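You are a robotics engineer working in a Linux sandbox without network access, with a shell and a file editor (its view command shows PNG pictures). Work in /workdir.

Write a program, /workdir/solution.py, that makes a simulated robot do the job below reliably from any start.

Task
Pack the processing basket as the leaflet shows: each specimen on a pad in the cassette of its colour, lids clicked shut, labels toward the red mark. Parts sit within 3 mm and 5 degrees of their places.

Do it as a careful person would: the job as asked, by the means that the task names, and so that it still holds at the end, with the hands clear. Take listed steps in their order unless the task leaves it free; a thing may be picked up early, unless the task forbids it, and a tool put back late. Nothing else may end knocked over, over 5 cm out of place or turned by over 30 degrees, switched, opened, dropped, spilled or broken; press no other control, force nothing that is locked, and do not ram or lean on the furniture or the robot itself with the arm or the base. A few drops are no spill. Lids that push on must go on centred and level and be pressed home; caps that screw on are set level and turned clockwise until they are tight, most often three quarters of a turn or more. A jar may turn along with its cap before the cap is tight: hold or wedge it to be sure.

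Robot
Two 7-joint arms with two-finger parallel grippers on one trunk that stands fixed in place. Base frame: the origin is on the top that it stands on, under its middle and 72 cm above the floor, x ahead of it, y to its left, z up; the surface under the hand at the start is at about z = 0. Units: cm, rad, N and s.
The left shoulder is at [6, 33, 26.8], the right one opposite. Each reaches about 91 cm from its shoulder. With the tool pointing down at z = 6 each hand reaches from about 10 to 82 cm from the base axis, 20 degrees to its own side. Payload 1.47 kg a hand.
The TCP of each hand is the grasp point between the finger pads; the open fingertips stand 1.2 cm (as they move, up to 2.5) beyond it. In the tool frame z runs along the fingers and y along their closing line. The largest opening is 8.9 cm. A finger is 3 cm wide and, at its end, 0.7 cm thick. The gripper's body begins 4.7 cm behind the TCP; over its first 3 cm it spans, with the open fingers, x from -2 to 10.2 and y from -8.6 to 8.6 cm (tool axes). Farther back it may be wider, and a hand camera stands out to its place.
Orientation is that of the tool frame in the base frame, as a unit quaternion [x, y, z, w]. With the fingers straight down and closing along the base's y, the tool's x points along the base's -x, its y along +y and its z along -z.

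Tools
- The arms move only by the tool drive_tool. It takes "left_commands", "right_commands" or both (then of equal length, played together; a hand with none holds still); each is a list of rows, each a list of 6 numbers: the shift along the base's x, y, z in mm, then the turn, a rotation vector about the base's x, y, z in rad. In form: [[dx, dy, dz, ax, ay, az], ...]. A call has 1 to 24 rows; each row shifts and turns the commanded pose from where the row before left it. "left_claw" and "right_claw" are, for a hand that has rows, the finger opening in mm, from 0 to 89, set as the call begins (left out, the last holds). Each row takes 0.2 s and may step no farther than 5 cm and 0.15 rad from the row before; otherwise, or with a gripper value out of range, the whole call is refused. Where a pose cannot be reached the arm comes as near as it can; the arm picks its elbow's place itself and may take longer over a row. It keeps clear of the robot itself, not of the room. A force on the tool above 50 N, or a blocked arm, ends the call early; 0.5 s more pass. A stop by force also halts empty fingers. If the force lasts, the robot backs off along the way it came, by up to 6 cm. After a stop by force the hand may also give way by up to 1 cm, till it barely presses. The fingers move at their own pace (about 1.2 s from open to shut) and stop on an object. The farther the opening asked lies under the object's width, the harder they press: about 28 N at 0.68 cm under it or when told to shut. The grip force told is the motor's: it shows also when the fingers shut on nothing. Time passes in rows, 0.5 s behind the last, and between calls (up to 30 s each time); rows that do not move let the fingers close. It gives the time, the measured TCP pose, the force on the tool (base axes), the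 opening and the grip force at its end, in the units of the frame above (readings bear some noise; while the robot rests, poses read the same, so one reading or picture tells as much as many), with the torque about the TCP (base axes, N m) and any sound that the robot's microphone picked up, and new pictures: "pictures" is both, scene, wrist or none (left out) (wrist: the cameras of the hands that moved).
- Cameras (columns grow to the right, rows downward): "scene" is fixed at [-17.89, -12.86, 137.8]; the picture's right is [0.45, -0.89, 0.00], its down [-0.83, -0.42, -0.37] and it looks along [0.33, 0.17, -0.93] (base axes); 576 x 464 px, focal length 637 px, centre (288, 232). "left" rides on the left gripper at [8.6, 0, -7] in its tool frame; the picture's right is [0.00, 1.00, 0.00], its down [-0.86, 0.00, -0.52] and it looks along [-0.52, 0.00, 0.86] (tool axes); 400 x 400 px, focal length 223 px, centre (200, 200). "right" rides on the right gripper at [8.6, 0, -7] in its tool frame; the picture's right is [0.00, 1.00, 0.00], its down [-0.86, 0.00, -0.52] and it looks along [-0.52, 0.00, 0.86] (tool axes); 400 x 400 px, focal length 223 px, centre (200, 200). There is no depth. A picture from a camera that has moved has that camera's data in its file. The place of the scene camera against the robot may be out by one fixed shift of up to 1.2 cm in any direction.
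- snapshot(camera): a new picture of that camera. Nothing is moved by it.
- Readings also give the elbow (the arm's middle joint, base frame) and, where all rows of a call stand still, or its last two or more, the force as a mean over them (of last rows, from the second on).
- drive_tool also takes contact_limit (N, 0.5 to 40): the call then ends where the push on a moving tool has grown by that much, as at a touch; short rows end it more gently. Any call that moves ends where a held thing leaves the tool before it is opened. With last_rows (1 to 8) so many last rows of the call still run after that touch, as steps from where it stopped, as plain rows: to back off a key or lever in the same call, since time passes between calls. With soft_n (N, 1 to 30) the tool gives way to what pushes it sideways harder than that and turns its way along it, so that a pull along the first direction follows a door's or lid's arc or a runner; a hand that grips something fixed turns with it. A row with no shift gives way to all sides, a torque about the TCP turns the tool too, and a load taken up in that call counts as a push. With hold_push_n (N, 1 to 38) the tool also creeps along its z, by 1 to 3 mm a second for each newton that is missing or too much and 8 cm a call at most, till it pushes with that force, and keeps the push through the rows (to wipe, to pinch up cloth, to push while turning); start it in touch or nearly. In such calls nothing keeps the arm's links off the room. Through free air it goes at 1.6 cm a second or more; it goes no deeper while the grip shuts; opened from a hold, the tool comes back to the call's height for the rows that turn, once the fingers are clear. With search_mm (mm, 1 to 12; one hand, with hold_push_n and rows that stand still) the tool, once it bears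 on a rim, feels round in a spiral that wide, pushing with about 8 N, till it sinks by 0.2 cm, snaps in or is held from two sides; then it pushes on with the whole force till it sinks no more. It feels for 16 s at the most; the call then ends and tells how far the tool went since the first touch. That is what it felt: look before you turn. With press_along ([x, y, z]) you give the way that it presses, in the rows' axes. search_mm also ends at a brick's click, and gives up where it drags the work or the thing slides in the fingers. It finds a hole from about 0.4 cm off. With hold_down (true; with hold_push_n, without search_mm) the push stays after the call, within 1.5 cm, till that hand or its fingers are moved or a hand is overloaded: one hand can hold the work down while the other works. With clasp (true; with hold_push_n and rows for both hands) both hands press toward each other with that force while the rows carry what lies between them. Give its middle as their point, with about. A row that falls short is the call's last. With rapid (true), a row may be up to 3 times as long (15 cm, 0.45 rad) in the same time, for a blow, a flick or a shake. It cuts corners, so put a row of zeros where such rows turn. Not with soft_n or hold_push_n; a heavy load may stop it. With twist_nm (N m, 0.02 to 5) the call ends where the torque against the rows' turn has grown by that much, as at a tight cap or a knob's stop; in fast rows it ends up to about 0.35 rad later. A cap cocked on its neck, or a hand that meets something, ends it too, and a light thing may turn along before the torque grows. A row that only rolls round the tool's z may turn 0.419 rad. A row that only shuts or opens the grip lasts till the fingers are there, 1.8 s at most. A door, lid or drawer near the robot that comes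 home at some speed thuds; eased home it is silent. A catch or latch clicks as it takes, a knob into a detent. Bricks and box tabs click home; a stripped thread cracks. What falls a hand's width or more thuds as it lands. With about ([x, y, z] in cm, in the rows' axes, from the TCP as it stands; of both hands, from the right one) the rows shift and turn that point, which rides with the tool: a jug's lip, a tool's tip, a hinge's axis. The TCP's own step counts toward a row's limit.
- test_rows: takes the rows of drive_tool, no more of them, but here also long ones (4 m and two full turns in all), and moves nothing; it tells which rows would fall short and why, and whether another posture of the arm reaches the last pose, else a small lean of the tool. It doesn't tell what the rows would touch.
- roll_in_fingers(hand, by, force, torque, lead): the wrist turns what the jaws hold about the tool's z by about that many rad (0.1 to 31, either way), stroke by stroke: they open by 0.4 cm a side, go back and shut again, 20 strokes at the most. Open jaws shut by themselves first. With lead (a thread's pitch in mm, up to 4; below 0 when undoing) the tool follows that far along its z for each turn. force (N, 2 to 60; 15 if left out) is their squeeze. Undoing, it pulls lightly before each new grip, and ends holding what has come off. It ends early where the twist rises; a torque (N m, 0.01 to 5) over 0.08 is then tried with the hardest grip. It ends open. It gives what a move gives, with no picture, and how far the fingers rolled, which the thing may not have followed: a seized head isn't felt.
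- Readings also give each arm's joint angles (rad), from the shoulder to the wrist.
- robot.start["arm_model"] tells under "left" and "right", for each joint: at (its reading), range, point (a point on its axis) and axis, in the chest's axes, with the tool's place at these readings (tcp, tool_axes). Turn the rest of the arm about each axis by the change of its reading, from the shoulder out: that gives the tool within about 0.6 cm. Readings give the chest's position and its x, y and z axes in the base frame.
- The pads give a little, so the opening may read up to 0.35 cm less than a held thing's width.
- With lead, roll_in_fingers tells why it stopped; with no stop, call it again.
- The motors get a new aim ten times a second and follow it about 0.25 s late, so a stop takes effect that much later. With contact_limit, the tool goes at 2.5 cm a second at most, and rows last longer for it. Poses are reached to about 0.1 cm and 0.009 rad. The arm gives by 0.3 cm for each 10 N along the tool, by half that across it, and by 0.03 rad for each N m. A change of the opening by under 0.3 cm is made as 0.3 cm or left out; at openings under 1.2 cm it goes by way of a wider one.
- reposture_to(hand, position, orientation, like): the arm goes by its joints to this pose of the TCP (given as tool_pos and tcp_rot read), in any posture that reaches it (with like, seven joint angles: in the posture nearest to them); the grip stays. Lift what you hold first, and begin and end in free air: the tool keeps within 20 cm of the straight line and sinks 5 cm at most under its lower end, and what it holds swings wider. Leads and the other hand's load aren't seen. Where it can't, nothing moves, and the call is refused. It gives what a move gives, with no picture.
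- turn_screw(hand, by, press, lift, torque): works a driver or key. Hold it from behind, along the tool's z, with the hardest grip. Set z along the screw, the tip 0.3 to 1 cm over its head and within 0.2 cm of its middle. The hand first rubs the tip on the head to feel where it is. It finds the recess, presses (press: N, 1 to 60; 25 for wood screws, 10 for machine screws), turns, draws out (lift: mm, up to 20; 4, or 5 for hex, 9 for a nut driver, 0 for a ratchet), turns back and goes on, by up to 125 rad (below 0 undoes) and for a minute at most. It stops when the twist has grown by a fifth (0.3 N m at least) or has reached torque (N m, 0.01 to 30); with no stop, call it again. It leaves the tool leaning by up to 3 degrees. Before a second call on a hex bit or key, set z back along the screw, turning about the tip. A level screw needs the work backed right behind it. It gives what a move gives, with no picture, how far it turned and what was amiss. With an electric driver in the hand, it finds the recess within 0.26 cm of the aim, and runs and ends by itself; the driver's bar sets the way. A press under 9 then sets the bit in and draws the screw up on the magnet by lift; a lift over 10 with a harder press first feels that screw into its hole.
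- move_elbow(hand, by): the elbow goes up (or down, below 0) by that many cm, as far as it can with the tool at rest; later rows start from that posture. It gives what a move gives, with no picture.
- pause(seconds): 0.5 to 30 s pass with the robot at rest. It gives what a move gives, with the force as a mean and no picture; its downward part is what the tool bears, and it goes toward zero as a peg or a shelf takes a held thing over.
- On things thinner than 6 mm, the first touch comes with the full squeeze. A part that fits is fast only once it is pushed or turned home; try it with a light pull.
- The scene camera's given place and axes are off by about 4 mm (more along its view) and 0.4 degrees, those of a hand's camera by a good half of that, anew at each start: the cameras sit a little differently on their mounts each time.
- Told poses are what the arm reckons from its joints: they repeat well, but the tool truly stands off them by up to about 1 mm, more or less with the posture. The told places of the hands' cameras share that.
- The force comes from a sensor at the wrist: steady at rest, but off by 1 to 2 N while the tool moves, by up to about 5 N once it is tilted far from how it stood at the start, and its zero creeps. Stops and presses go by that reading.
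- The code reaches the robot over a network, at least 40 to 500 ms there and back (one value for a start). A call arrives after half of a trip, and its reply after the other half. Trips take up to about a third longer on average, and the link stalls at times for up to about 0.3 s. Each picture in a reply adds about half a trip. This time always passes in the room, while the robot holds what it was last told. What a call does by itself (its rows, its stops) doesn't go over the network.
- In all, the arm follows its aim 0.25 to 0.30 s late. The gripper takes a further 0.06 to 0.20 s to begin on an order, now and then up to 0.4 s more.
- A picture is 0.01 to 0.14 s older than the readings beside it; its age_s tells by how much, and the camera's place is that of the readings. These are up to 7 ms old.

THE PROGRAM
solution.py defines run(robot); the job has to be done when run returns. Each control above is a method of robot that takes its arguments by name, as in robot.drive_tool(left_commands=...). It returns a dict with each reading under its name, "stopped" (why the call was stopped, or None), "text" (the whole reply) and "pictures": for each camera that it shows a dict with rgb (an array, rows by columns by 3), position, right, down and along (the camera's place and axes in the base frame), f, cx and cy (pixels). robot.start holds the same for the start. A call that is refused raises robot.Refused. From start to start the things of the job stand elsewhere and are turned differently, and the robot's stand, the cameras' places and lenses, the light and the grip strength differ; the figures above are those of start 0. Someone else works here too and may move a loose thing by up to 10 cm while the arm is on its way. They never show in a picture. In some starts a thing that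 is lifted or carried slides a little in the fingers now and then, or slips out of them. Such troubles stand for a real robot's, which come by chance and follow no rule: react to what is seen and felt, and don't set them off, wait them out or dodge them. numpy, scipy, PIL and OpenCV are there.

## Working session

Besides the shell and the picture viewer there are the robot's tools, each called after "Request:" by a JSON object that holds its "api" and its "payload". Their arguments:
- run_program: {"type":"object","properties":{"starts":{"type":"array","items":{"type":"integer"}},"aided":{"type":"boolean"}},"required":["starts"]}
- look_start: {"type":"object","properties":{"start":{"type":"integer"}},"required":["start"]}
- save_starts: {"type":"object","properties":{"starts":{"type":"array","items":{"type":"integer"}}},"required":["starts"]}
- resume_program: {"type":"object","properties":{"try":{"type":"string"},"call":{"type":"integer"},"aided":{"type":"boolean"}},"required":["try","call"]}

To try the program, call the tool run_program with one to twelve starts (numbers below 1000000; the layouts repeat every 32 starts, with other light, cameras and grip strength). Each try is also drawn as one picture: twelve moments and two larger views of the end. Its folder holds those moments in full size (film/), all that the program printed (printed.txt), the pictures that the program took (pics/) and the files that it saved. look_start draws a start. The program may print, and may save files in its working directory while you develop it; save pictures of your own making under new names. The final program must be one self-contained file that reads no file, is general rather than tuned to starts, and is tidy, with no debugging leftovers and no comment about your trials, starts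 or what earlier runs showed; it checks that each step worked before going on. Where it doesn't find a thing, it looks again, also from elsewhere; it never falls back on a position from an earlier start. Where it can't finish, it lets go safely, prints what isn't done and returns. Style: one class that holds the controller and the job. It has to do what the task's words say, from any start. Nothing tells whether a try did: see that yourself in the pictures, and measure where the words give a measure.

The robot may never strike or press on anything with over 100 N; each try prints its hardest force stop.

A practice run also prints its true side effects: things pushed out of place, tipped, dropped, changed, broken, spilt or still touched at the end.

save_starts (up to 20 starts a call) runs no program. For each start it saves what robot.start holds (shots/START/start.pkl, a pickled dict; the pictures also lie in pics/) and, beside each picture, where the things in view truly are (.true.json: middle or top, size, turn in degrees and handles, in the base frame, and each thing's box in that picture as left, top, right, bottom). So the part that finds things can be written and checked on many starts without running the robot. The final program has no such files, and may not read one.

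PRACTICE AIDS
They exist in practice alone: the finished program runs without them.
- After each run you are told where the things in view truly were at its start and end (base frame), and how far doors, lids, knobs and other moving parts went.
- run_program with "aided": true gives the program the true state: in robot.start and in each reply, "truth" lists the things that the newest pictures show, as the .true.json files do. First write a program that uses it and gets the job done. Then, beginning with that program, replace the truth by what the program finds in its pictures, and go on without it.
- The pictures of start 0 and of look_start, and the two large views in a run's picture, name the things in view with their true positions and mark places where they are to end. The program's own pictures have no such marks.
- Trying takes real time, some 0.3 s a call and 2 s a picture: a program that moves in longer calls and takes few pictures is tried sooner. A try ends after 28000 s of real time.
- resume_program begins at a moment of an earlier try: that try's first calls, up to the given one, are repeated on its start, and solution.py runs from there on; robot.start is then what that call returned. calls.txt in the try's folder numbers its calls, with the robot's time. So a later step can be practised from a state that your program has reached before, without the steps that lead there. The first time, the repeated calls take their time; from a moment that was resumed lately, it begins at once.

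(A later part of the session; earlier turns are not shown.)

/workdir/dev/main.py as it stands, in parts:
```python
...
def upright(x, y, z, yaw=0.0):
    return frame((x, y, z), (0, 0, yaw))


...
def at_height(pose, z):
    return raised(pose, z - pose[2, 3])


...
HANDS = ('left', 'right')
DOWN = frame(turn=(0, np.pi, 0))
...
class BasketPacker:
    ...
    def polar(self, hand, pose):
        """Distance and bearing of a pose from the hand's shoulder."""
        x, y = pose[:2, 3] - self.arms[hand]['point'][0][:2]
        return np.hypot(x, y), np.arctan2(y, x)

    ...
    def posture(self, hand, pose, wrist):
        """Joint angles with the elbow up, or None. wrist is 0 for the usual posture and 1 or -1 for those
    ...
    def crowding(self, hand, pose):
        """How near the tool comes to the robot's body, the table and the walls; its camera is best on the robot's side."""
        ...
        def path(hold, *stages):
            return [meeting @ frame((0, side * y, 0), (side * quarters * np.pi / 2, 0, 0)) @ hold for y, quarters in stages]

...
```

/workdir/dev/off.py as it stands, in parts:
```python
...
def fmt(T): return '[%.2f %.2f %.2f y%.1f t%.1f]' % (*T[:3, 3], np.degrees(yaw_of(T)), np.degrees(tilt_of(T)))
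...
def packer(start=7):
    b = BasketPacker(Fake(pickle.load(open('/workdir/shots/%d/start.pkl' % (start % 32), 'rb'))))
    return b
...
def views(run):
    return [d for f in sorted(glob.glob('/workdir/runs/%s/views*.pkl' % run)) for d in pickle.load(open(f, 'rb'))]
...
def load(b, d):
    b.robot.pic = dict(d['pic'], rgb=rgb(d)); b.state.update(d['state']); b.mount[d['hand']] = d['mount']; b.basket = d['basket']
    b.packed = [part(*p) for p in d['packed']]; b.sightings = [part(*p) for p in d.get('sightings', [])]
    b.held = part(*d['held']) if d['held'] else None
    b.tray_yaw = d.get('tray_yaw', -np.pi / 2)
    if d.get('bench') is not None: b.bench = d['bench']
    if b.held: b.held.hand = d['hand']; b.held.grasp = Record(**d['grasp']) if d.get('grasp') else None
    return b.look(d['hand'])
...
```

Request:
{"api": "run_program", "payload": {"starts": [89,75,34,35,36,45,47,48,49,50,54,56], "aided": true}}

```text
start 89: the program ran to its end; ended at 1106 s after 690 calls; force stops 0; side effects: none; picture: runs/028_start89/film.png
truly, at the start (base frame, cm): processing basket middle [50.2, 21.3, 3.9], turned -113.0 degrees; upper tier middle [77.4, 3.7, 1.7], turned -167.0 degrees; large cassette middle [89.1, 17.1, 1.3], turned -167.0 degrees; biopsy pad middle [33.3, 14.2, 1.3], turned -169.0 degrees; inked specimen middle [19.0, 3.5, 1.3], turned -169.0 degrees; large cassette middle [67.8, 22.7, 1.3], turned -167.0 degrees; biopsy pad middle [25.4, 12.7, 1.3], turned -169.0 degrees; inked specimen middle [34.7, 6.5, 1.3], turned -169.0 degrees; large cassette middle [86.3, 27.0, 1.3], turned -167.0 degrees; inked specimen middle [11.1, 2.1, 1.3], turned -169.0 degrees; large cassette middle [77.0, 24.8, 1.3], turned -167.0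 degrees; inked specimen middle [26.8, 5.0, 1.3], turned -169.0 degrees; basket cover middle [75.0, 13.7, 1.8], turned -167.0 degrees; cassette lid middle [36.2, -1.7, 1.4], turned -169.0 degrees; cassette lid middle [28.3, -3.1, 1.4], turned -169.0 degrees; cassette lid middle [20.5, -4.6, 1.4], turned -169.0 degrees
truly, at the end (base frame, cm): processing basket middle [50.2, 21.3, 3.9], turned -113.0 degrees; upper tier middle [50.3, 21.4, 5.2], turned -113.0 degrees; basket cover middle [50.3, 21.3, 7.9], turned -112.0 degrees; basket leaflet middle [65.9, -18.5, 13.3], turned -170.0 degrees; specimen tray middle [23.0, 3.8, 0.6], turned -169.0 degrees
The basket is packed.
worst true: [('13:pad', [-0.16, 0.05, 0.03, 0.0, 0.0]), ('14:specimen', [-0.11, 0.06, 0.08, 0.0, 0.0])]
calls 690 refused 0 views 129 real 2214

start 75: the program ran to its end; ended at 944 s after 655 calls; force stops 0; side effects: none; picture: runs/028_start75/film.png
truly, at the start (base frame, cm): processing basket middle [21.8, 6.6, 3.9], turned 76.0 degrees; upper tier middle [45.6, 30.5, 1.7], turned -92.0 degrees; large cassette middle [35.8, 45.4, 1.3], turned -92.0 degrees; biopsy pad middle [21.7, -10.9, 1.3], turned -92.0 degrees; inked specimen middle [28.9, -27.1, 1.3], turned -92.0 degrees; large cassette middle [25.1, 24.7, 1.3], turned -96.0 degrees; biopsy pad middle [21.4, -18.9, 1.3], turned -92.0 degrees; inked specimen middle [29.5, -11.1, 1.3], turned -92.0 degrees; large cassette middle [25.5, 45.3, 1.3], turned -92.0 degrees; biopsy pad middle [21.1, -26.8, 1.3], turned -92.0 degrees; inked specimen middle [28.6, -35.1, 1.3], turned -92.0 degrees; large cassette middle [25.1, 35.8, 1.3], turned -92.0 degrees; biopsy pad middle [20.8, -34.8, 1.3],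 turned -92.0 degrees; inked specimen middle [29.2, -19.1, 1.3], turned -92.0 degrees; basket cover middle [35.3, 30.9, 1.8], turned -92.0 degrees; cassette lid middle [37.8, -11.4, 1.4], turned -92.0 degrees
truly, at the end (base frame, cm): processing basket middle [21.8, 6.6, 3.9], turned 76.0 degrees; upper tier middle [21.9, 6.6, 5.2], turned -104.0 degrees; basket cover middle [21.9, 6.6, 7.9], turned -104.0 degrees; cassette tray middle [35.4, 35.4, 0.5], turned -92.0 degrees; specimen tray middle [29.5, -23.2, 0.6], turned -92.0 degrees; towel middle [14.4, -65.9, 0.1], its own corners [[-5.4, -49.2, 0.1], [-6.9, -79.3, 0.2], [33.3, -81.8, 0.1], [34.8, -51.7, 0.1]], 100% lying open
The basket is packed.
['7:lid left the fingers']
worst true: [('14:specimen', [-0.19, 0.03, 0.08, 0.0, 0.0]), ('15:specimen', [-0.0, -0.14, 0.08, 0.0, 0.0])]
calls 655 refused 0 views 124 real 1938

start 34: the program ran to its end; ended at 982 s after 649 calls; force stops 0; side effects: none; picture: runs/028_start34/film.png
truly, at the start (base frame, cm): processing basket middle [24.7, 7.0, 3.9], turned -20.0 degrees; upper tier middle [40.1, 32.6, 1.7], turned -86.0 degrees; large cassette middle [28.7, 46.3, 1.3], turned -86.0 degrees; biopsy pad middle [21.7, -11.1, 1.3], turned -85.0 degrees; inked specimen middle [31.0, -26.2, 1.3], turned -85.0 degrees; large cassette middle [19.8, 26.2, 1.3], turned -86.0 degrees; biopsy pad middle [22.4, -19.0, 1.3], turned -85.0 degrees; inked specimen middle [29.5, -10.3, 1.3], turned -85.0 degrees; large cassette middle [18.5, 45.1, 1.3], turned -86.0 degrees; biopsy pad middle [23.2, -27.0, 1.3], turned -85.0 degrees; inked specimen middle [31.7, -34.2, 1.3], turned -85.0 degrees; large cassette middle [19.2, 35.6, 1.3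], turned -86.0 degrees; biopsy pad middle [24.0, -34.9, 1.3], turned -85.0 degrees; inked specimen middle [30.2, -18.3, 1.3], turned -85.0 degrees; basket cover middle [29.9, 31.9, 1.8], turned -86.0 degrees; cassette lid middle [37.7, -9.5, 1.4], turned -85.0 degrees
truly, at the end (base frame, cm): processing basket middle [24.7, 7.0, 3.9], turned -19.0 degrees; upper tier middle [24.7, 7.1, 5.2], turned 160.0 degrees; basket cover middle [24.6, 7.1, 7.9], turned 160.0 degrees; cassette tray middle [29.4, 36.4, 0.5], turned -86.0 degrees; towel middle [19.7, -66.6, 0.1], its own corners [[-1.8, -52.2, 0.1], [0.0, -82.3, 0.2], [40.3, -80.3, 0.1], [38.4, -50.3, 0.1]], 100% lying open; specimen tray middle [31.1, -22.2, 0.6], turned -85.0 degrees
The basket is packed.
worst true: [('15:specimen', [-0.14, 0.15, 0.08, 0.0, 0.0]), ('6:specimen', [-0.14, 0.15, -0.02, 0.0, 0.0])]
calls 648 refused 1 views 115 real 2014

start 35: the program ran to its end; ended at 953 s after 665 calls; force stops 0; side effects: none; picture: runs/028_start35/film.png
truly, at the start (base frame, cm): processing basket middle [24.8, 14.9, 3.9], turned -141.0 degrees; upper tier middle [38.2, 41.2, 1.7], turned -82.0 degrees; large cassette middle [25.9, 54.0, 1.3], turned -82.0 degrees; biopsy pad middle [24.1, -2.7, 1.3], turned -84.0 degrees; inked specimen middle [33.4, -17.8, 1.3], turned -84.0 degrees; large cassette middle [18.5, 33.3, 1.3], turned -82.0 degrees; biopsy pad middle [24.9, -10.6, 1.3], turned -84.0 degrees; inked specimen middle [31.8, -1.9, 1.3], turned -84.0 degrees; large cassette middle [15.7, 52.1, 1.3], turned -82.0 degrees; biopsy pad middle [25.7, -18.6, 1.3], turned -84.0 degrees; inked specimen middle [34.3, -25.8, 1.3], turned -84.0 degrees; large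 cassette middle [17.1, 42.7, 1.3], turned -82.0 degrees; biopsy pad middle [26.5, -26.6, 1.3], turned -84.0 degrees; inked specimen middle [32.6, -9.9, 1.3], turned -84.0 degrees; basket cover middle [28.0, 39.7, 1.8], turned -82.0 degrees; cassette lid middle [40.1, -1.1, 1.4], turned -84.0 degrees
truly, at the end (base frame, cm): processing basket middle [16.2, 14.1, 3.9], turned -136.0 degrees; upper tier middle [16.2, 14.1, 5.2], turned 44.0 degrees; basket cover middle [16.2, 14.2, 7.9], turned 45.0 degrees; cassette tray middle [27.3, 44.1, 0.5], turned -82.0 degrees; towel middle [26.2, -59.7, 0.1], its own corners [[3.6, -47.0, 0.1], [7.8, -76.9, 0.2], [47.8, -71.8, 0.1], [43.6, -42.0, 0.1]], 100% lying open; basket leaflet middle [60.6, 28.6, 13.3], turned -76.0 degrees; specimen tray middle [33.5, -13.8, 0.6], turned -84.0 degrees
The basket is packed.
worst true: [('9:tier', [-0.07, 0.07, -0.1, 0.0, 0.0]), ('18:cover', [-0.07, -0.07, -0.1, 1.0, 0.0])]
calls 662 refused 3 views 116 real 1949

start 36: the program ran to its end; ended at 965 s after 630 calls; force stops 0; side effects: none; picture: runs/028_start36/film.png
truly, at the start (base frame, cm): processing basket middle [19.1, -3.0, 3.9], turned 71.0 degrees; upper tier middle [44.7, 24.1, 1.7], turned -92.0 degrees; large cassette middle [34.7, 38.8, 1.3], turned -92.0 degrees; biopsy pad middle [21.4, -20.5, 1.3], turned -92.0 degrees; inked specimen middle [28.6, -36.8, 1.3], turned -92.0 degrees; large cassette middle [23.9, 19.6, 1.3], turned -92.0 degrees; biopsy pad middle [21.1, -28.5, 1.3], turned -92.0 degrees; inked specimen middle [29.2, -20.8, 1.3], turned -92.0 degrees; large cassette middle [24.4, 38.6, 1.3], turned -92.0 degrees; biopsy pad middle [20.8, -36.5, 1.3], turned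 -92.0 degrees; inked specimen middle [28.2, -44.8, 1.3], turned -92.0 degrees; large cassette middle [24.9, 32.0, 1.3], turned -91.0 degrees; biopsy pad middle [20.5, -44.5, 1.3], turned -92.0 degrees; inked specimen middle [28.9, -28.8, 1.3], turned -92.0 degrees; basket cover middle [34.5, 24.3, 1.8], turned -92.0 degrees; cassette lid middle [37.5, -21.1, 1.4], turned -92.0 degrees
truly, at the end (base frame, cm): processing basket middle [19.1, -3.0, 3.9], turned 71.0 degrees; upper tier middle [19.2, -2.9, 5.2], turned -109.0 degrees; basket cover middle [19.1, -3.0, 7.9], turned -109.0 degrees; cassette tray middle [34.5, 28.8, 0.5], turned -92.0 degrees; specimen tray middle [29.2, -32.8, 0.6], turned -92.0 degrees
The basket is packed.
worst true: [('12:pad', [-0.08, -0.19, 0.03, 0.0, 0.0]), ('14:specimen', [0.02, -0.15, 0.08, 0.0, 0.0])]
calls 630 refused 0 views 113 real 2006

start 45: the program ran to its end; ended at 653 s after 391 calls; force stops 0; side effects: none; picture: runs/028_start45/film.png
truly, at the start (base frame, cm): processing basket middle [28.5, 6.8, 3.9], turned 177.0 degrees; upper tier middle [41.4, 30.0, 1.7], turned -79.0 degrees; large cassette middle [28.4, 42.3, 1.3], turned -79.0 degrees; biopsy pad middle [25.6, -14.3, 1.3], turned -83.0 degrees; inked specimen middle [35.4, -29.2, 1.3], turned -83.0 degrees; large cassette middle [21.6, 22.6, 1.3], turned -96.0 degrees; biopsy pad middle [26.7, -22.2, 1.3], turned -83.0 degrees; inked specimen middle [33.3, -13.3, 1.3], turned -83.0 degrees; large cassette middle [18.4, 39.9, 1.3], turned -79.0 degrees; biopsy pad middle [27.7, -30.2, 1.3], turned -83.0 degrees; inked specimen middle [36.5, -37.1, 1.3], turned -83.0 degrees; large cassette middle [20.2, 30.5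, 1.3], turned -79.0 degrees; biopsy pad middle [28.7, -38.1, 1.3], turned -83.0 degrees; inked specimen middle [34.4, -21.2, 1.3], turned -83.0 degrees; basket cover middle [31.2, 28.1, 1.8], turned -79.0 degrees; cassette lid middle [41.6, -12.2, 1.4], turned -83.0 degrees
truly, at the end (base frame, cm): processing basket middle [28.5, 6.8, 3.9], turned 177.0 degrees; upper tier middle [41.4, 30.0, 1.7], turned -79.0 degrees; large cassette middle [32.6, 6.5, 2.7], turned 177.0 degrees; biopsy pad middle [25.6, -14.3, 1.3], turned -83.0 degrees; inked specimen middle [35.4, -29.2, 1.3], turned -83.0 degrees; large cassette middle [21.2, 22.8, 1.3], turned -96.0 degrees; biopsy pad middle [26.7, -22.2, 1.3], turned -83.0 degrees; inked specimen middle [33.3, -13.3, 1.3], turned -83.0 degrees; large cassette middle [18.4, 39.9, 1.3], turned -79.0 degrees; biopsy pad middle [27.7, -30.2, 1.3], turned -83.0 degrees; inked specimen middle [36.5, -37.1, 1.3], turned -83.0 degrees; large cassette middle [20.2, 30.5, 1.3], turned -79.0 degrees; biopsy pad middle [28.7, -38.1, 1.3], turned -83.0 degrees; inked specimen middle [34.4, -21.2, 1.3], turned -83.0 degrees; basket cover middle [31.3, 28.1, 1.8], turned -79.0 degrees; cassette lid middle [41.6, -12.2, 1.4], turned -83.0 degrees
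Stopped, as the place of the cassette is out of reach. Not packed: green cassette, teal pad, teal pad, yellow specimen, green specimen, lid, lid, tier, blue cassette, orange cassette, teal pad, teal pad, blue specimen, orange specimen, lid, lid, cover
['2:cassette of the cassette', '2:cassette of the cassette', '2:cassette of the cassette', '2:cassette of the cassette', '2:cassette of the cassette', '2:cassette of the cassette', '2:cassette of the cassette', '2:cassette of the cassette', '2:cassette of the cassette', '2:cassette of the cassette', '2:cassette of the cassette', '2:cassette of the cassette']
worst true: [('1:cassette', [-0.01, 0.09, 0.05, 0.0, 0.0])]
calls 391 refused 0 views 41 real 1328

start 47: the program ran to its end; ended at 1132 s after 770 calls; force stops 0; side effects: none; picture: runs/028_start47/film.png
truly, at the start (base frame, cm): processing basket middle [26.6, 10.2, 3.9], turned -137.0 degrees; upper tier middle [44.4, 34.1, 1.7], turned -91.0 degrees; large cassette middle [34.4, 48.9, 1.3], turned -91.0 degrees; biopsy pad middle [22.9, -8.7, 1.3], turned -95.0 degrees; inked specimen middle [29.4, -25.3, 1.3], turned -95.0 degrees; large cassette middle [23.6, 29.7, 1.3], turned -91.0 degrees; biopsy pad middle [22.2, -16.7, 1.3], turned -95.0 degrees; inked specimen middle [30.7, -9.4, 1.3], turned -95.0 degrees; large cassette middle [24.1, 48.7, 1.3], turned -91.0 degrees; biopsy pad middle [21.6, -24.7, 1.3], turned -95.0 degrees; inked specimen middle [28.7, -33.3, 1.3], turned -95.0 degrees; large cassette middle [23.8, 39.2, 1.3], turned -91.0 degrees; biopsy pad middle [20.9, -32.7, 1.3], turned -95.0 degrees; inked specimen middle [30.0, -17.4, 1.3], turned -95.0 degrees; basket cover middle [34.1, 34.4, 1.8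], turned -91.0 degrees; cassette lid middle [38.9, -10.1, 1.4], turned -95.0 degrees
truly, at the end (base frame, cm): processing basket middle [26.6, 10.2, 3.9], turned -137.0 degrees; upper tier middle [26.6, 10.3, 5.2], turned -137.0 degrees; basket cover middle [26.7, 10.2, 7.9], turned -137.0 degrees; cassette tray middle [34.1, 38.9, 0.5], turned -91.0 degrees; towel middle [14.2, -64.4, 0.1], its own corners [[-5.7, -47.9, 0.1], [-7.0, -78.0, 0.2], [33.3, -80.2, 0.1], [34.5, -50.1, 0.1]], 100% lying open; specimen tray middle [30.2, -21.4, 0.6], turned -95.0 degrees
The basket is packed.
['8:lid left the fingers', '12:pad left the fingers']
worst true: [('4:pad', [-0.01, -0.22, 0.03, 0.0, 0.0]), ('8:lid', [-0.08, -0.16, 0.1, 0.0, 0.0])]
calls 770 refused 0 views 146 real 2318

start 48: the program ran to its end; ended at 1319 s after 771 calls; force stops 0; side effects: none; picture: runs/028_start48/film.png
truly, at the start (base frame, cm): processing basket middle [28.0, 2.1, 3.9], turned 154.0 degrees; upper tier middle [42.0, 27.9, 1.7], turned -84.0 degrees; large cassette middle [30.1, 41.2, 1.3], turned -84.0 degrees; biopsy pad middle [23.2, -14.9, 1.3], turned -84.0 degrees; inked specimen middle [32.5, -30.0, 1.3], turned -84.0 degrees; large cassette middle [21.9, 20.7, 1.3], turned -84.0 degrees; biopsy pad middle [24.0, -22.8, 1.3], turned -84.0 degrees; inked specimen middle [31.0, -14.1, 1.3], turned -84.0 degrees; large cassette middle [19.9, 39.6, 1.3], turned -84.0 degrees; biopsy pad middle [24.7, -30.8, 1.3], turned -84.0 degrees; inked specimen middle [33.3, -38.0, 1.3], turned -84.0 degrees; large cassette middle [20.9, 30.2, 1.3], turned -84.0 degrees; biopsy pad middle [25.5, -38.8, 1.3], turned -84.0 degrees; inked specimen middle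 [31.7, -22.1, 1.3], turned -84.0 degrees; basket cover middle [31.7, 26.8, 1.8], turned -84.0 degrees; cassette lid middle [39.2, -13.3, 1.4], turned -84.0 degrees
truly, at the end (base frame, cm): processing basket middle [28.0, 2.1, 3.9], turned 154.0 degrees; upper tier middle [28.1, 2.1, 5.2], turned 154.0 degrees; basket cover middle [28.1, 2.1, 7.9], turned 154.0 degrees; cassette tray middle [31.1, 31.3, 0.5], turned -84.0 degrees; specimen tray middle [32.6, -26.0, 0.6], turned -84.0 degrees; towel middle [22.0, -70.8, 0.1], its own corners [[0.5, -56.5, 0.1], [2.3, -86.5, 0.2], [42.5, -84.6, 0.1], [40.7, -54.5, 0.1]], 100% lying open
The basket is packed.
['7:lid left the fingers', '14:specimen left the fingers', '16:lid left the fingers']
worst true: [('16:lid', [-0.14, -0.16, 0.2, 0.0, 0.0]), ('12:pad', [-0.14, -0.16, 0.03, -1.0, 0.0])]
calls 769 refused 2 views 138 real 2684

start 49: the program ran to its end; ended at 1091 s after 702 calls; force stops 0; side effects: none; picture: runs/028_start49/film.png
truly, at the start (base frame, cm): processing basket middle [24.7, 3.5, 3.9], turned -171.0 degrees; upper tier middle [41.6, 27.0, 1.7], turned -91.0 degrees; large cassette middle [36.5, 41.9, 1.3], turned 92.0 degrees; biopsy pad middle [19.4, -14.7, 1.3], turned -91.0 degrees; inked specimen middle [27.0, -30.8, 1.3], turned -91.0 degrees; large cassette middle [20.9, 22.3, 1.3], turned -91.0 degrees; biopsy pad middle [19.3, -22.7, 1.3], turned -91.0 degrees; inked specimen middle [27.2, -14.8, 1.3], turned -91.0 degrees; large cassette middle [21.1, 41.3, 1.3], turned -91.0 degrees; biopsy pad middle [19.2, -30.7, 1.3], turned -91.0 degrees; inked specimen middle [26.9, -38.8, 1.3], turned -91.0 degrees; large cassette middle [21.0, 31.8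, 1.3], turned -91.0 degrees; biopsy pad middle [19.1, -38.7, 1.3], turned -91.0 degrees; inked specimen middle [27.1, -22.8, 1.3], turned -91.0 degrees; basket cover middle [31.3, 27.2, 1.8], turned -91.0 degrees; cassette lid middle [35.5, -14.9, 1.4], turned -91.0 degrees
truly, at the end (base frame, cm): processing basket middle [24.7, 3.5, 3.9], turned -171.0 degrees; upper tier middle [24.7, 3.5, 5.2], turned 9.0 degrees; basket cover middle [24.7, 3.5, 7.9], turned 9.0 degrees; cassette tray middle [31.3, 31.7, 0.5], turned -91.0 degrees; specimen tray middle [27.6, -26.8, 0.6], turned -91.0 degrees; towel middle [13.1, -70.1, 0.1], its own corners [[-7.2, -54.0, 0.1], [-7.8, -84.2, 0.2], [32.5, -85.5, 0.1], [33.1, -55.4, 0.1]], 100% lying open
The basket is packed.
['16:lid left the fingers']
worst true: [('15:specimen', [-0.03, 0.12, 0.08, -0.0, 0.0]), ('14:specimen', [-0.03, 0.11, 0.08, 0.0, 0.0])]
calls 699 refused 3 views 120 real 2202

start 50: the program ran to its end; ended at 994 s after 643 calls; force stops 0; side effects: none; picture: runs/028_start50/film.png
truly, at the start (base frame, cm): processing basket middle [22.1, 1.2, 3.9], turned 171.0 degrees; upper tier middle [41.8, 29.8, 1.7], turned -87.0 degrees; large cassette middle [30.6, 43.7, 1.3], turned -87.0 degrees; biopsy pad middle [22.7, -14.9, 1.3], turned -87.0 degrees; inked specimen middle [31.2, -30.5, 1.3], turned -87.0 degrees; large cassette middle [21.4, 23.6, 1.3], turned -87.0 degrees; biopsy pad middle [23.0, -22.9, 1.3], turned -87.0 degrees; inked specimen middle [30.5, -14.5, 1.3], turned -87.0 degrees; large cassette middle [20.3, 42.6, 1.3], turned -87.0 degrees; biopsy pad middle [23.4, -30.8, 1.3], turned -87.0 degrees; inked specimen middle [31.6, -38.5, 1.3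], turned -87.0 degrees; large cassette middle [20.9, 33.1, 1.3], turned -87.0 degrees; biopsy pad middle [23.8, -38.8, 1.3], turned -87.0 degrees; inked specimen middle [30.8, -22.5, 1.3], turned -87.0 degrees; basket cover middle [31.5, 29.2, 1.8], turned -87.0 degrees; cassette lid middle [38.8, -14.1, 1.4], turned -87.0 degrees
truly, at the end (base frame, cm): processing basket middle [22.1, 1.2, 3.9], turned 171.0 degrees; upper tier middle [22.1, 1.3, 5.2], turned -9.0 degrees; basket cover middle [22.1, 1.2, 7.9], turned -9.0 degrees; cassette tray middle [31.1, 33.7, 0.5], turned -87.0 degrees; specimen tray middle [31.5, -26.5, 0.6], turned -87.0 degrees; towel middle [19.6, -70.6, 0.1], its own corners [[-1.6, -55.7, 0.1], [-0.5, -85.8, 0.2], [39.8, -84.8, 0.1], [38.7, -54.7, 0.1]], 100% lying open
The basket is packed.
worst true: [('6:specimen', [0.16, -0.08, -0.02, 0.0, 0.0]), ('3:pad', [-0.15, -0.01, 0.03, 1.0, 0.0])]
calls 643 refused 0 views 113 real 2042

start 54: the program ran to its end; ended at 1072 s after 675 calls; force stops 0; side effects: none; picture: runs/028_start54/film.png
truly, at the start (base frame, cm): processing basket middle [18.9, -8.9, 3.9], turned -129.0 degrees; upper tier middle [46.1, 11.2, 1.7], turned -97.0 degrees; large cassette middle [37.6, 26.9, 1.3], turned -97.0 degrees; biopsy pad middle [19.2, -27.0, 1.3], turned -101.0 degrees; inked specimen middle [23.9, -44.1, 1.3], turned -101.0 degrees; large cassette middle [25.0, 8.8, 1.3], turned -97.0 degrees; biopsy pad middle [17.7, -34.8, 1.3], turned -101.0 degrees; inked specimen middle [26.9, -28.4, 1.3], turned -101.0 degrees; large cassette middle [27.3, 27.6, 1.3], turned -97.0 degrees; biopsy pad middle [16.2, -42.7, 1.3], turned -101.0 degrees; inked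 specimen middle [22.4, -52.0, 1.3], turned -101.0 degrees; large cassette middle [26.1, 18.2, 1.3], turned -97.0 degrees; biopsy pad middle [14.7, -50.5, 1.3], turned -101.0 degrees; inked specimen middle [25.4, -36.3, 1.3], turned -101.0 degrees; basket cover middle [35.9, 12.5, 1.8], turned -97.0 degrees; cassette lid middle [35.1, -30.0, 1.4], turned -101.0 degrees
truly, at the end (base frame, cm): processing basket middle [18.9, -8.9, 3.9], turned -129.0 degrees; upper tier middle [18.9, -8.8, 5.2], turned -128.0 degrees; basket cover middle [18.9, -8.9, 7.9], turned -128.0 degrees; specimen tray middle [25.1, -40.3, 0.6], turned -101.0 degrees; cassette tray middle [36.3, 16.9, 0.5], turned -97.0 degrees
The basket is packed.
worst true: [('16:lid', [-0.1, -0.07, 0.2, 1.0, 0.0]), ('17:lid', [-0.04, 0.06, 0.2, 0.0, 0.0])]
calls 674 refused 1 views 118 real 2144

start 56: the program ran to its end; ended at 910 s after 651 calls; force stops 0; side effects: none; picture: runs/028_start56/film.png
truly, at the start (base frame, cm): processing basket middle [24.2, -2.7, 3.9], turned 14.0 degrees; upper tier middle [47.8, 20.4, 1.7], turned -96.0 degrees; large cassette middle [45.1, 37.1, 1.3], turned -94.0 degrees; biopsy pad middle [21.2, -18.4, 1.3], turned -97.0 degrees; inked specimen middle [26.9, -35.3, 1.3], turned -97.0 degrees; biopsy pad middle [20.2, -26.3, 1.3], turned -97.0 degrees; inked specimen middle [28.9, -19.4, 1.3], turned -97.0 degrees; large cassette middle [28.7, 36.6, 1.3], turned -96.0 degrees; biopsy pad middle [19.1, -34.3, 1.3], turned -97.0 degrees; inked specimen middle [25.8, -43.2, 1.3], turned -97.0 degrees; biopsy pad middle [18.1, -42.2, 1.3], turned -97.0 degrees; inked specimen middle [27.9, -27.3, 1.3], turned -97.0 degrees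; basket cover middle [37.6, 21.5, 1.8], turned -96.0 degrees; cassette lid middle [37.1, -20.5, 1.4], turned -97.0 degrees; cassette lid middle [36.1, -28.4, 1.4], turned -97.0 degrees; cassette lid middle [35.1, -36.3, 1.4], turned -97.0 degrees
truly, at the end (base frame, cm): processing basket middle [24.2, -2.7, 3.9], turned 14.0 degrees; upper tier middle [24.3, -2.7, 5.2], turned 14.0 degrees; basket cover middle [24.2, -2.7, 7.9], turned 14.0 degrees; specimen tray middle [27.9, -31.4, 0.6], turned -97.0 degrees; cassette tray middle [38.0, 26.0, 0.5], turned -96.0 degrees
The basket is packed.
worst true: [('6:specimen', [0.17, -0.07, -0.02, 0.0, 0.0]), ('13:pad', [0.05, -0.14, 0.03, 1.0, 0.0])]
calls 648 refused 3 views 117 real 1925
```

```bash
cd /workdir && sed -n "/^== 2:cassette/,\$p" runs/028_start45/log.txt | cut -c1-230 | head -45
```

```text
== 2:cassette green #50 t=84.1 real=158
  v16 detect cassette green 30 ['[22.31 22.75 0.40 y-96.2 t0.0]']
  hover #59 2:cassette left (0, 0) cost 0.0 [22.31 22.75 13.00 y173.8 t0.0] [ 1.5 -0.4 -0.7  2.7  2.8 -0.8 -2.2] 17s
  v17 inspect 2:cassette True [21.59 22.67 0.40 y-96.2 t0.0] err [-0.01  0.07 -0.05] yaw -0.2 tilt 0 (42/50)
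  v18 both [21.59 22.66 0.47 y-96.2 t0.2] err [-0.01  0.06  0.02] yaw -0.2 tilt 0 (100/100)
  #66 drive left t 108.0 [21.56, 22.7, 3.42] F [0.3, -0.3, 0.1] w 5.19 26.2 q [ 1.8 -0.  -1.1  2.7  3.  -0.4 -2.5]   
  #71 test left hand would fall short: row 2 (row 2: joint 1, 7 at its end (1 is at the shoulder); short by 4.2 cm and 0.0 rad; another posture of the arm reache
  #73 test left hand would fall short: row 2 (row 2: joint 1, 7 at its end (1 is at the shoulder); short by 4.2 cm and 0.0 rad; another posture of the arm reache
  #75 test left hand would fall short: row 2 (row 2: joint 1, 7 at its end (1 is at the shoulder); short by 4.3 cm and 0.0 rad; another posture of the arm reache
* SETBACK #75 v19 2:cassette the place of the cassette is out of reach
  #81 drive left t 136.9 [21.59, 22.72, 3.43] F [-0.7, -0.4, 0.9] w 5.19 25.5 q [ 1.6 -0.  -1.   2.7  3.1 -0.4 -2.6]  stopped in row 7 (left hand): TOUCH 
  #82 drive left t 137.9 [21.6, 22.7, 3.43] F [-1.0, -0.9, 2.1] w 5.19 26.4 q [ 1.6 -0.  -1.   2.7  3.1 -0.4 -2.6]  stopped in row 2 (left hand): TOUCH 
  #83 drive left t 139.5 [21.59, 22.7, 3.43] F [0.0, 0.2, 0.4] w 5.88 0.1 q [ 1.6 -0.  -1.   2.7  3.1 -0.4 -2.6]   
*   set aside #84 2:cassette [21.63 22.69 0.41 y-96.2 t0.1] 
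  hover #87 2:cassette left (0, 0) cost 0.0 [21.66 22.69 13.01 y173.8 t0.1] [ 1.5 -0.4 -0.7  2.7  2.8 -0.8 -2.2] 4s
  v19 inspect 2:cassette True [21.62 22.69 0.40 y-96.0 t0.0] err [ 0.02 -0.01 -0.05] yaw -0.0 tilt 0 (37/50)
  v20 both [21.63 22.70 0.52 y-96.0 t0.7] err [ 0.04 -0.01  0.07] yaw -0.0 tilt 0 (100/100)
  #94 drive left t 154.4 [21.62, 22.71, 3.45] F [-0.1, 0.0, 0.4] w 5.19 25.9 q [ 1.7 -0.  -1.1  2.7  3.1 -0.4 -2.6]   
  #99 test left hand would fall short: row 2 (row 2: joint 1, 7 at its end (1 is at the shoulder); short by 4.8 cm and 0.0 rad; another posture of the arm reache
  #101 test left hand would fall short: row 2 (row 2: joint 1, 7 at its end (1 is at the shoulder); short by 4.8 cm and 0.0 rad; another posture of the arm reache
  #103 test left hand would fall short: row 2 (row 2: joint 1, 7 at its end (1 is at the shoulder); short by 4.8 cm and 0.0 rad; another posture of the arm reache
* SETBACK #103 v21 2:cassette the place of the cassette is out of reach
  #109 drive left t 183.2 [21.57, 22.68, 3.47] F [0.3, -0.2, 0.5] w 5.19 26.7 q [ 1.6 -0.  -1.   2.7  3.1 -0.4 -2.6]  stopped in row 7 (left hand): TOUCH 
  #110 drive left t 184.3 [21.56, 22.68, 3.47] F [-0.3, -0.7, 0.3] w 5.19 26.1 q [ 1.7 -0.  -1.   2.7  3.1 -0.4 -2.6]  stopped in row 2 (left hand): TOUCH 
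  #111 drive left t 185.3 [21.56, 22.68, 3.46] F [0.0, -0.1, 0.1] w 5.88 0.0 q [ 1.7 -0.  -1.   2.7  3.1 -0.4 -2.6]   
*   set aside #112 2:cassette [21.57 22.68 0.42 y-95.9 t0.1] 
  hover #115 2:cassette left (0, 0) cost 0.0 [21.57 22.71 13.01 y174.1 t0.1] [ 1.5 -0.4 -0.7  2.7  2.8 -0.8 -2.2] 5s
  v21 inspect 2:cassette True [21.53 22.69 0.40 y-96.0 t0.0] err [ 0.03 -0.01 -0.05] yaw -0.0 tilt 0 (39/50)
  v22 both [21.53 22.68 0.51 y-96.0 t0.3] err [ 0.04 -0.02  0.06] yaw -0.0 tilt 0 (100/100)
  #121 drive left t 199.6 [21.56, 22.7, 3.42] F [-0.4, -0.2, 0.8] w 5.19 26.1 q [ 1.7 -0.  -1.1  2.7  3.1 -0.4 -2.6]   
  #126 test left hand would fall short: row 2 (row 2: joint 1, 7 at its end (1 is at the shoulder); short by 5.0 cm and 0.0 rad; another posture of the arm reache
  #128 test left hand would fall short: row 2 (row 2: joint 1, 7 at its end (1 is at the shoulder); short by 5.0 cm and 0.0 rad; another posture of the arm reache
  #130 test left hand would fall short: row 2 (row 2: joint 1, 7 at its end (1 is at the shoulder); short by 5.0 cm and 0.0 rad; another posture of the arm reache
* SETBACK #130 v23 2:cassette the place of the cassette is out of reach
  #135 drive left t 227.4 [21.48, 22.6, 3.4] F [0.1, -0.3, -0.1] w 5.19 26.2 q [ 1.9 -0.  -1.2  2.7  3.1 -0.4 -2.5]  stopped in row 8 (left hand): TOUCH 
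  #136 drive left t 228.5 [21.48, 22.6, 3.4] F [0.1, -0.1, 1.4] w 5.19 26.1 q [ 1.9 -0.  -1.3  2.7  3.1 -0.4 -2.5]  stopped in row 2 (left hand): TOUCH 
  #137 drive left t 230.1 [21.47, 22.6, 3.39] F [0.0, -0.2, 0.0] w 5.88 0.1 q [ 1.9 -0.  -1.3  2.7  3.1 -0.4 -2.5]   
*   set aside #138 2:cassette [21.46 22.62 0.38 y-96.0 t0.0] 
  hover #141 2:cassette left (0, 0) cost 0.0 [21.46 22.62 13.00 y174.0 t0.0] [ 1.5 -0.4 -0.7  2.7  2.8 -0.8 -2.2] 5s
  v23 inspect 2:cassette True [21.49 22.61 0.40 y-96.1 t0.0] err [-0.01  0.01 -0.05] yaw -0.1 tilt 0 (36/50)
  v24 both [21.50 22.59 0.54 y-96.1 t0.2] err [ 0.   -0.    0.09] yaw -0.1 tilt 0 (100/100)
  #147 drive left t 244.4 [21.42, 22.59, 3.38] F [-0.1, -0.4, 1.1] w 5.19 26.2 q [ 1.7 -0.  -1.1  2.7  3.1 -0.4 -2.6]   
  #152 test left hand would fall short: row 2 (row 2: joint 1, 7 at its end (1 is at the shoulder); short by 4.8 cm and 0.0 rad; another posture of the arm reache
  #154 test left hand would fall short: row 2 (row 2: joint 1, 7 at its end (1 is at the shoulder); short by 4.8 cm and 0.0 rad; another posture of the arm reache
  #156 test left hand would fall short: row 2 (row 2: joint 1, 7 at its end (1 is at the shoulder); short by 4.7 cm and 0.0 rad; another posture of the arm reache
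```

```bash
cd /workdir && for r in 89 75 34 35 36 47 48 49 50 54 56; do echo "--- $r"; grep "^\*" runs/028_start$r/log.txt | grep -v "calls" | cut -c1-150 | head -24; done
```

```text
--- 89
*   v11 spots 1:cassette left 8 ['[54.01 39.11 0.00 y-123.4 t0.0]'] 16s
*   hover #40 1:cassette left (1, 1) cost 7.3 [78.36 14.88 16.00 y-168.4 t34.4] [ 0.4  0.7 -0.1  1.4 -0.4  0.5  0.8] 30s
*   set aside #61 1:cassette [53.96 39.13 0.05 y56.5 t0.2] 
*   v62 spots 9:tier left 8 ['[48.58 44.16 0.00 y-79.2 t0.0]'] 22s
*   hover #317 9:tier left (0, 0) cost 4.0 [74.28 2.91 14.74 y13.5 t19.9] [ 0.5  0.9 -0.   1.  -0.3  1.  -2.3] 44s
*   set aside #336 9:tier [48.55 44.08 -0.00 y100.8 t0.0] 
*   v71 spots 10:cassette left 8 ['[50.72 42.15 0.00 y-124.2 t0.0]'] 18s
*   hover #371 10:cassette left (1, 1) cost 6.5 [80.39 25.89 14.75 y10.8 t20.1] [ 0.1  0.8  0.   1.2 -0.2  0.8 -2.7] 39s
*   v72 inspect 10:cassette False [85.48 26.87 0.40 y-169.2 t0.0] err [-0.82 -0.13 -0.05] yaw -2.2 tilt 0 (3/45)
*   set aside #390 10:cassette [50.72 42.10 -0.00 y55.9 t0.0] 
*   v121 spots 18:cover left 8 ['[50.57 44.88 0.00 y-79.3 t0.0]'] 17s
*   hover #644 18:cover left (0, 0) cost 3.6 [73.53 13.34 14.00 y13.5 t11.4] [ 0.3  0.8 -0.   1.2 -0.1  1.  -2.5] 44s
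*   set aside #661 18:cover [50.65 44.98 0.01 y100.5 t0.3] 
--- 75
* SETBACK #220 v48 7:lid the lid left the fingers
*   v49 examine 7:lid [27.40 -1.38 10.52 y169.2 t0.3] -> [29.33 -1.48 0.00 y-17.4 t0.0]  err [-0.07  0.02  0.  ] yaw 0.6 tilt 0 9s
*   close_on failed #235 7:lid (120/120)
*   v53 examine 7:lid [29.32 -1.53 0.00 y-17.3 t0.0] -> [29.28 -1.37 0.00 y-17.1 t0.0]  err [-0.02  0.03  0.  ] yaw -0.1 tilt 0 17s
*   close_on failed #250 7:lid (120/120)
*   v57 examine 7:lid [29.31 -1.36 0.00 y-17.1 t0.0] -> [29.77 -1.45 0.00 y-16.9 t0.0]  err [-0.03 -0.05  0.  ] yaw 0.1 tilt 0 15s
--- 34
*   lower 9:tier True 9 [ 0.03 -0.05  0.14]
*   refused #370 11:cassette False
*   close_on failed #618 18:cover (199/354)
--- 35
*   v18 spots 2:cassette left 7 ['[35.29 19.11 0.00 y-41.5 t0.0]'] 3s
*   refused #70 2:cassette False
*   hover #81 2:cassette left (0, 0) cost 3.6 [20.42 33.73 14.00 y-170.5 t11.5] [ 0.9 -0.4 -0.8  2.7  2.9 -1.  -2.6] 42s
*   set aside #103 2:cassette [35.21 19.09 -0.01 y138.6 t0.1] 
--- 36
*   slide #205 6:specimen [0.15 -0.08 0.00 y-0.0 t0.0] [ 0.13 -0.04 -0.02  0.    0.  ]
*   lower 9:tier True 9 [0.02 0.07 0.12]
--- 47
* SETBACK #267 v54 8:lid the lid left the fingers
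*   v55 examine 8:lid [23.94 6.96 10.60 y-137.2 t0.3] -> [24.50 6.11 3.62 y-142.5 t7.5]  err [ 0.07 -0.06  0.02] yaw -0.5 tilt 7 9s
*   v57 spots 8:lid right 8 ['[40.88 -0.02 0.00 y-94.7 t0.0]'] 14s
*   hover #278 8:lid right (0, 1) cost 4.6 [23.15 7.63 13.36 y-52.4 t4.1] [ 0.9  0.   0.2  2.3  0.1  0.7 -1.1] 22s
*   set aside #294 8:lid [40.90 0.03 -0.02 y-94.5 t0.1] 
*   lower 9:tier True 9 [-0.07  0.02  0.07]
* SETBACK #444 v85 12:pad the pad left the fingers
*   around [('specimen', '[30.04 -17.42 0.93 y-94.7 t0.0]')] 0s
*   v86 examine 12:pad [26.49 -10.03 13.97 y-107.5 t0.7] -> [24.71 -13.28 0.40 y-101.8 t0.0]  err [ 0.01 -0.08  0.  ] yaw 0.2 tilt 0 6s
*   close_on failed #457 12:pad (88/88)
*   around [('specimen', '[30.01 -17.38 0.99 y-94.7 t0.1]')] 0s
*   v90 examine 12:pad [24.77 -13.28 0.40 y-101.9 t0.0] -> [24.70 -13.27 0.40 y-101.8 t0.0]  err [ 0.   -0.07  0.  ] yaw 0.2 tilt 0 8s
*   close_on failed #472 12:pad (88/88)
*   around [('specimen', '[30.10 -17.41 0.86 y-94.7 t0.1]')] 0s
*   v94 examine 12:pad [24.74 -13.28 0.40 y-101.9 t0.0] -> [24.73 -13.28 0.40 y-101.8 t0.0]  err [ 0.03 -0.08  0.  ] yaw 0.2 tilt 0 8s
*   v95 spots 12:pad right 4 ['[40.88 2.84 0.00 y-49.7 t0.0]'] 12s
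*   hover #481 12:pad right (0, 1) cost 4.0 [23.07 -12.93 13.00 y-11.8 t0.0] [ 0.9 -0.6 -0.   2.9 -0.   0.9 -2.1] 20s
*   close_on failed #487 12:pad (88/88)
*   around [('specimen', '[30.01 -17.40 1.00 y-94.7 t0.1]')] 0s
*   v99 examine 12:pad [24.76 -13.30 0.40 y-101.9 t0.0] -> [24.70 -13.29 0.40 y-101.8 t0.0]  err [ 0.   -0.09  0.  ] yaw 0.2 tilt 0 8s
*   hover #494 12:pad right (0, -1) cost 4.0 [26.37 -13.64 13.00 y-11.8 t0.0] [ 0.8 -0.5 -0.   2.8 -0.   0.8 -2.2] 10s
*   close_on failed #502 12:pad (88/88)
*   around [('specimen', '[30.00 -17.39 1.00 y-94.7 t0.1]')] 0s
*   v103 examine 12:pad [24.71 -13.28 0.40 y-101.9 t0.0] -> [24.69 -13.28 0.40 y-101.9 t0.0]  err [-0.01 -0.08  0.  ] yaw 0.1 tilt 0 10s
--- 48
*   close_on failed #60 2:cassette (100/100)
* SETBACK #242 v50 7:lid the lid left the fingers
*   v57 examine 7:lid [30.15 -5.67 10.50 y-29.2 t0.5] -> [19.84 -5.04 0.00 y-103.3 t0.0] UPTURNED err [-19.36   8.26  -1.25] yaw -19.3 tilt 0 324s
*   v58 spots 7:lid left 2 ['[42.45 9.80 0.00 y-84.1 t0.0]'] 48s
*   set aside #297 7:lid [42.50 9.79 0.17 y-84.0 t0.2] 
*   v74 hold 9:tier [0.03 0.01 0.59 y0.0 t0.1] err [0.03 0.02 0.15] yaw -0.2 tilt 0 (206/206)
*   v75 hold 9:tier [0.02 -0.03 0.56 y-0.0 t0.2] err [ 0.01 -0.05  0.15] yaw -0.4 tilt 0 (206/206)
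*   refused #452 11:cassette False
*   refused #452 11:cassette False
*   v84 spots 11:cassette left 6 ['[43.23 10.96 0.00 y-84.1 t0.0]'] 17s
*   hover #465 11:cassette left (0, 0) cost 3.6 [22.96 30.51 14.00 y-174.1 t11.5] [-1.3 -0.5  1.1  2.6 -2.7 -1.1  2.7] 54s
*   set aside #484 11:cassette [43.33 10.86 -0.02 y95.9 t0.1] 
* SETBACK #588 v105 14:specimen the specimen left the fingers
*   around [('specimen', '[31.72 -22.08 0.91 y-84.3 t0.0]')] 0s
*   v106 examine 14:specimen [36.30 -24.32 11.16 y18.8 t0.3] -> [36.52 -25.92 0.90 y-84.3 t0.0]  err [-0.08  0.08  0.45] yaw -89.3 tilt 0 11s
* SETBACK #664 v120 16:lid the lid left the fingers
*   v121 examine 16:lid [36.25 -10.09 10.66 y-123.3 t0.2] -> [36.66 -9.67 1.10 y-113.0 t0.0]  err [-0.04  0.03  0.  ] yaw 0.0 tilt 0 7s
*   v135 hold 18:cover [-0.08 0.01 0.50 y0.1 t0.2] err [-0.04 -0.04  0.1 ] yaw -0.1 tilt 0 (123/123)
*   v136 hold 18:cover [-0.07 -0.01 0.50 y0.0 t0.1] err [-0.03 -0.04  0.1 ] yaw 0.3 tilt 0 (122/122)
--- 49
*   v38 hold 5:specimen [0.41 -0.01 -0.15 y0.3 t7.5] err [0.05 0.08 0.23] yaw -0.1 tilt 0 (16/20)
*   lower 9:tier True 9 [0.01 0.05 0.11]
*   refused #445 13:pad False
*   refused #445 13:pad False
*   v80 spots 13:pad right 8 ['[40.78 -3.46 0.00 y-45.6 t0.0]'] 16s
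*   refused #456 13:pad False
*   hover #467 13:pad right (0, 0) cost 3.6 [20.95 -30.59 14.00 y178.4 t11.5] [ 1.1 -0.4 -0.8  2.6  2.9 -1.  -2.6] 71s
*   set aside #488 13:pad [40.76 -3.42 0.00 y134.7 t0.1] 
*   v92 hold 14:specimen [0.29 -0.00 -0.14 y-0.2 t7.2] err [0.02 0.08 0.23] yaw -4.7 tilt 0 (15/20)
*   v98 hold 15:specimen [0.25 0.01 -0.13 y-0.1 t7.6] err [-0.03  0.09  0.24] yaw 4.9 tilt 0 (15/20)
* SETBACK #592 v102 16:lid the lid left the fingers
*   v103 examine 16:lid [32.59 -6.07 11.40 y-6.9 t0.5] -> [31.41 -4.32 0.00 y-9.6 t0.0]  err [ 2.51 -7.82 -3.2 ] yaw -18.6 tilt 0 12s
--- 50
*   v37 hold 5:specimen [0.37 -0.03 -0.17 y-0.1 t7.6] err [0.07 0.05 0.2 ] yaw 0.6 tilt 1 (16/20)
*   slide #185 5:specimen [-0.03 0.17 0.00 y0.0 t0.0] [-0.07  0.11 -0.02  0.    0.  ]
--- 54
*   v28 spots 4:pad right 8 ['[34.14 -16.62 0.00 y-101.1 t0.0]'] 24s
*   refused #126 4:pad False
*   hover #137 4:pad right (0, 0) cost 3.6 [19.23 -35.23 14.00 y165.4 t11.5] [ 0.7 -0.4 -0.7  2.7  2.9 -1.  -2.6] 67s
*   set aside #155 4:pad [34.04 -16.58 0.04 y-100.9 t0.2] 
*   v77 spots 12:pad right 8 ['[43.99 -37.77 0.00 y-10.9 t0.0]'] 10s
*   hover #418 12:pad right (0, -1) cost 4.0 [17.95 -42.80 13.00 y171.4 t0.0] [-1.4 -0.5  0.5  2.8 -2.8 -0.9  2.1] 32s
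*   set aside #436 12:pad [43.97 -37.73 0.04 y-11.1 t0.0] 
--- 56
*   refused #401 13:pad False
*   refused #401 13:pad False
*   v80 spots 13:pad right 8 ['[40.09 -7.95 0.00 y-97.3 t0.0]'] 15s
*   refused #412 13:pad False
*   hover #423 13:pad right (0, 0) cost 3.6 [20.59 -34.46 14.00 y172.8 t11.5] [ 0.9 -0.4 -0.8  2.7  2.9 -1.  -2.7] 64s
*   set aside #443 13:pad [40.14 -7.89 -0.02 y-97.3 t0.1] 
*   v98 hold 15:specimen [0.24 0.00 -0.17 y-0.0 t7.6] err [-0.04 -0.1   0.18] yaw 0.8 tilt 1 (16/20)
*   slide #534 15:specimen [-0.01 0.18 0.00 y0.0 t0.0] [-0.    0.08  0.08  0.    0.  ]
```

```bash
cd /workdir && sed -n 66,78p runs/028_start45/calls.txt | cut -c1-420; grep "#71 test" runs/028_start45/log.txt; python3 - <<'EOF'
import sys; sys.path.insert(0,'/workdir/dev')
from off import *
V=views('028_start45'); b=packer(45); v=load(b,V[18])
print(np.array(b.arms['left']['range']))
low=b.basket@upright(4.1,0,1.8)
for yaw in (np.pi/2,-np.pi/2):
  for h in HANDS:
    for w in (0,1,-1):
        for z in (13,4.8):
            p=at_height(low@upright(0,0,0,yaw)@DOWN,z); j=b.posture(h,p,w); print(h,round(yaw,1),w,z,fmt(p),np.round(b.polar(h,p),2),j, round(b.crowding(h,p),1))
EOF
```

```text
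66 108.0 s drive_tool
67 109.9 s drive_tool
68 111.4 s drive_tool
69 112.6 s reposture_to
70 119.0 s reposture_to
71 119.2 s test_rows
72 120.4 s reposture_to
73 120.5 s test_rows
74 121.6 s reposture_to
75 121.8 s test_rows
76 125.5 s reposture_to
77 129.3 s reposture_to
78 130.6 s reposture_to
  #71 test left hand would fall short: row 2 (row 2: joint 1, 7 at its end (1 is at the shoulder); short by 4.2 cm and 0.0 rad; another posture of the arm reache
[[-3.05  3.05]
 [-2.02  2.06]
 [-3.05  3.05]
 [-0.05  3.16]
 [-3.05  3.05]
 [-1.66  3.11]
 [-3.05  3.05]]
left 1.6 0 13 [24.43 7.00 13.00 y-92.6 t0.1] [31.87 -0.95] [ 0.95 -0.37  0.    2.71 -0.    0.8   2.48] 0.6
left 1.6 0 4.8 [24.43 7.00 4.80 y-92.6 t0.1] [31.87 -0.95] [ 0.95 -0.12  0.    2.79 -0.    0.47  2.48] 0.6
left 1.6 1 13 [24.43 7.00 13.00 y-92.6 t0.1] [31.87 -0.95] [ 3.03 -0.3  -1.91  2.21  2.77 -0.87 -0.26] 0.6
left 1.6 1 4.8 [24.43 7.00 4.80 y-92.6 t0.1] [31.87 -0.95] [ 3.03 -0.82 -1.74  2.37  2.06 -0.96  0.42] 0.6
left 1.6 -1 13 [24.43 7.00 13.00 y-92.6 t0.1] [31.87 -0.95] [-1.13 -0.29  1.92  2.2  -2.78 -0.87 -1.06] 0.6
left 1.6 -1 4.8 [24.43 7.00 4.80 y-92.6 t0.1] [31.87 -0.95] [-1.48 -0.41  2.27  2.28 -2.63 -0.66 -1.2 ] 0.6
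right 1.6 0 13 [24.43 7.00 13.00 y-92.6 t0.1] [44.04  1.14] [ 1.14  0.04  0.    2.3  -0.    0.8  -0.38] 0.6
right 1.6 0 4.8 [24.43 7.00 4.80 y-92.6 t0.1] [44.04  1.14] [ 1.14  0.22 -0.    2.36 -0.    0.56 -0.38] 0.6
right 1.6 1 13 [24.43 7.00 13.00 y-92.6 t0.1] [44.04  1.14] None 0.6
right 1.6 1 4.8 [24.43 7.00 4.80 y-92.6 t0.1] [44.04  1.14] None 0.6
right 1.6 -1 13 [24.43 7.00 13.00 y-92.6 t0.1] [44.04  1.14] [-1.59 -0.57  2.54  1.66 -2.78 -1.03  2.45] 0.6
right 1.6 -1 4.8 [24.43 7.00 4.80 y-92.6 t0.1] [44.04  1.14] [-1.65 -0.68  2.62  1.72 -2.72 -0.85  2.4 ] 0.6
left -1.6 0 13 [24.43 7.00 13.00 y87.4 t0.1] [31.87 -0.95] [ 0.95 -0.37  0.    2.71 -0.    0.8  -0.66] 0.5
left -1.6 0 4.8 [24.43 7.00 4.80 y87.4 t0.1] [31.87 -0.95] [ 0.95 -0.12  0.    2.79 -0.    0.47 -0.66] 0.5
left -1.6 1 13 [24.43 7.00 13.00 y87.4 t0.1] [31.87 -0.95] [ 3.03 -0.3  -1.91  2.21  2.77 -0.87  2.88] 0.5
left -1.6 1 4.8 [24.43 7.00 4.80 y87.4 t0.1] [31.87 -0.95] [ 3.03 -0.83 -1.74  2.37  2.06 -0.96 -2.71] 0.5
left -1.6 -1 13 [24.43 7.00 13.00 y87.4 t0.1] [31.87 -0.95] [-1.13 -0.29  1.92  2.2  -2.78 -0.87  2.08] 0.5
left -1.6 -1 4.8 [24.43 7.00 4.80 y87.4 t0.1] [31.87 -0.95] [-1.48 -0.41  2.27  2.28 -2.63 -0.66  1.94] 0.5
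right -1.6 0 13 [24.43 7.00 13.00 y87.4 t0.1] [44.04  1.14] [ 1.14  0.04  0.    2.3  -0.    0.8   2.76] 0.5
right -1.6 0 4.8 [24.43 7.00 4.80 y87.4 t0.1] [44.04  1.14] [ 1.14  0.22 -0.    2.36 -0.    0.56  2.76] 0.5
right -1.6 1 13 [24.43 7.00 13.00 y87.4 t0.1] [44.04  1.14] None 0.5
right -1.6 1 4.8 [24.43 7.00 4.80 y87.4 t0.1] [44.04  1.14] None 0.5
right -1.6 -1 13 [24.43 7.00 13.00 y87.4 t0.1] [44.04  1.14] [-1.59 -0.57  2.54  1.66 -2.78 -1.03 -0.69] 0.5
right -1.6 -1 4.8 [24.43 7.00 4.80 y87.4 t0.1] [44.04  1.14] [-1.65 -0.68  2.62  1.72 -2.71 -0.85 -0.75] 0.5
```

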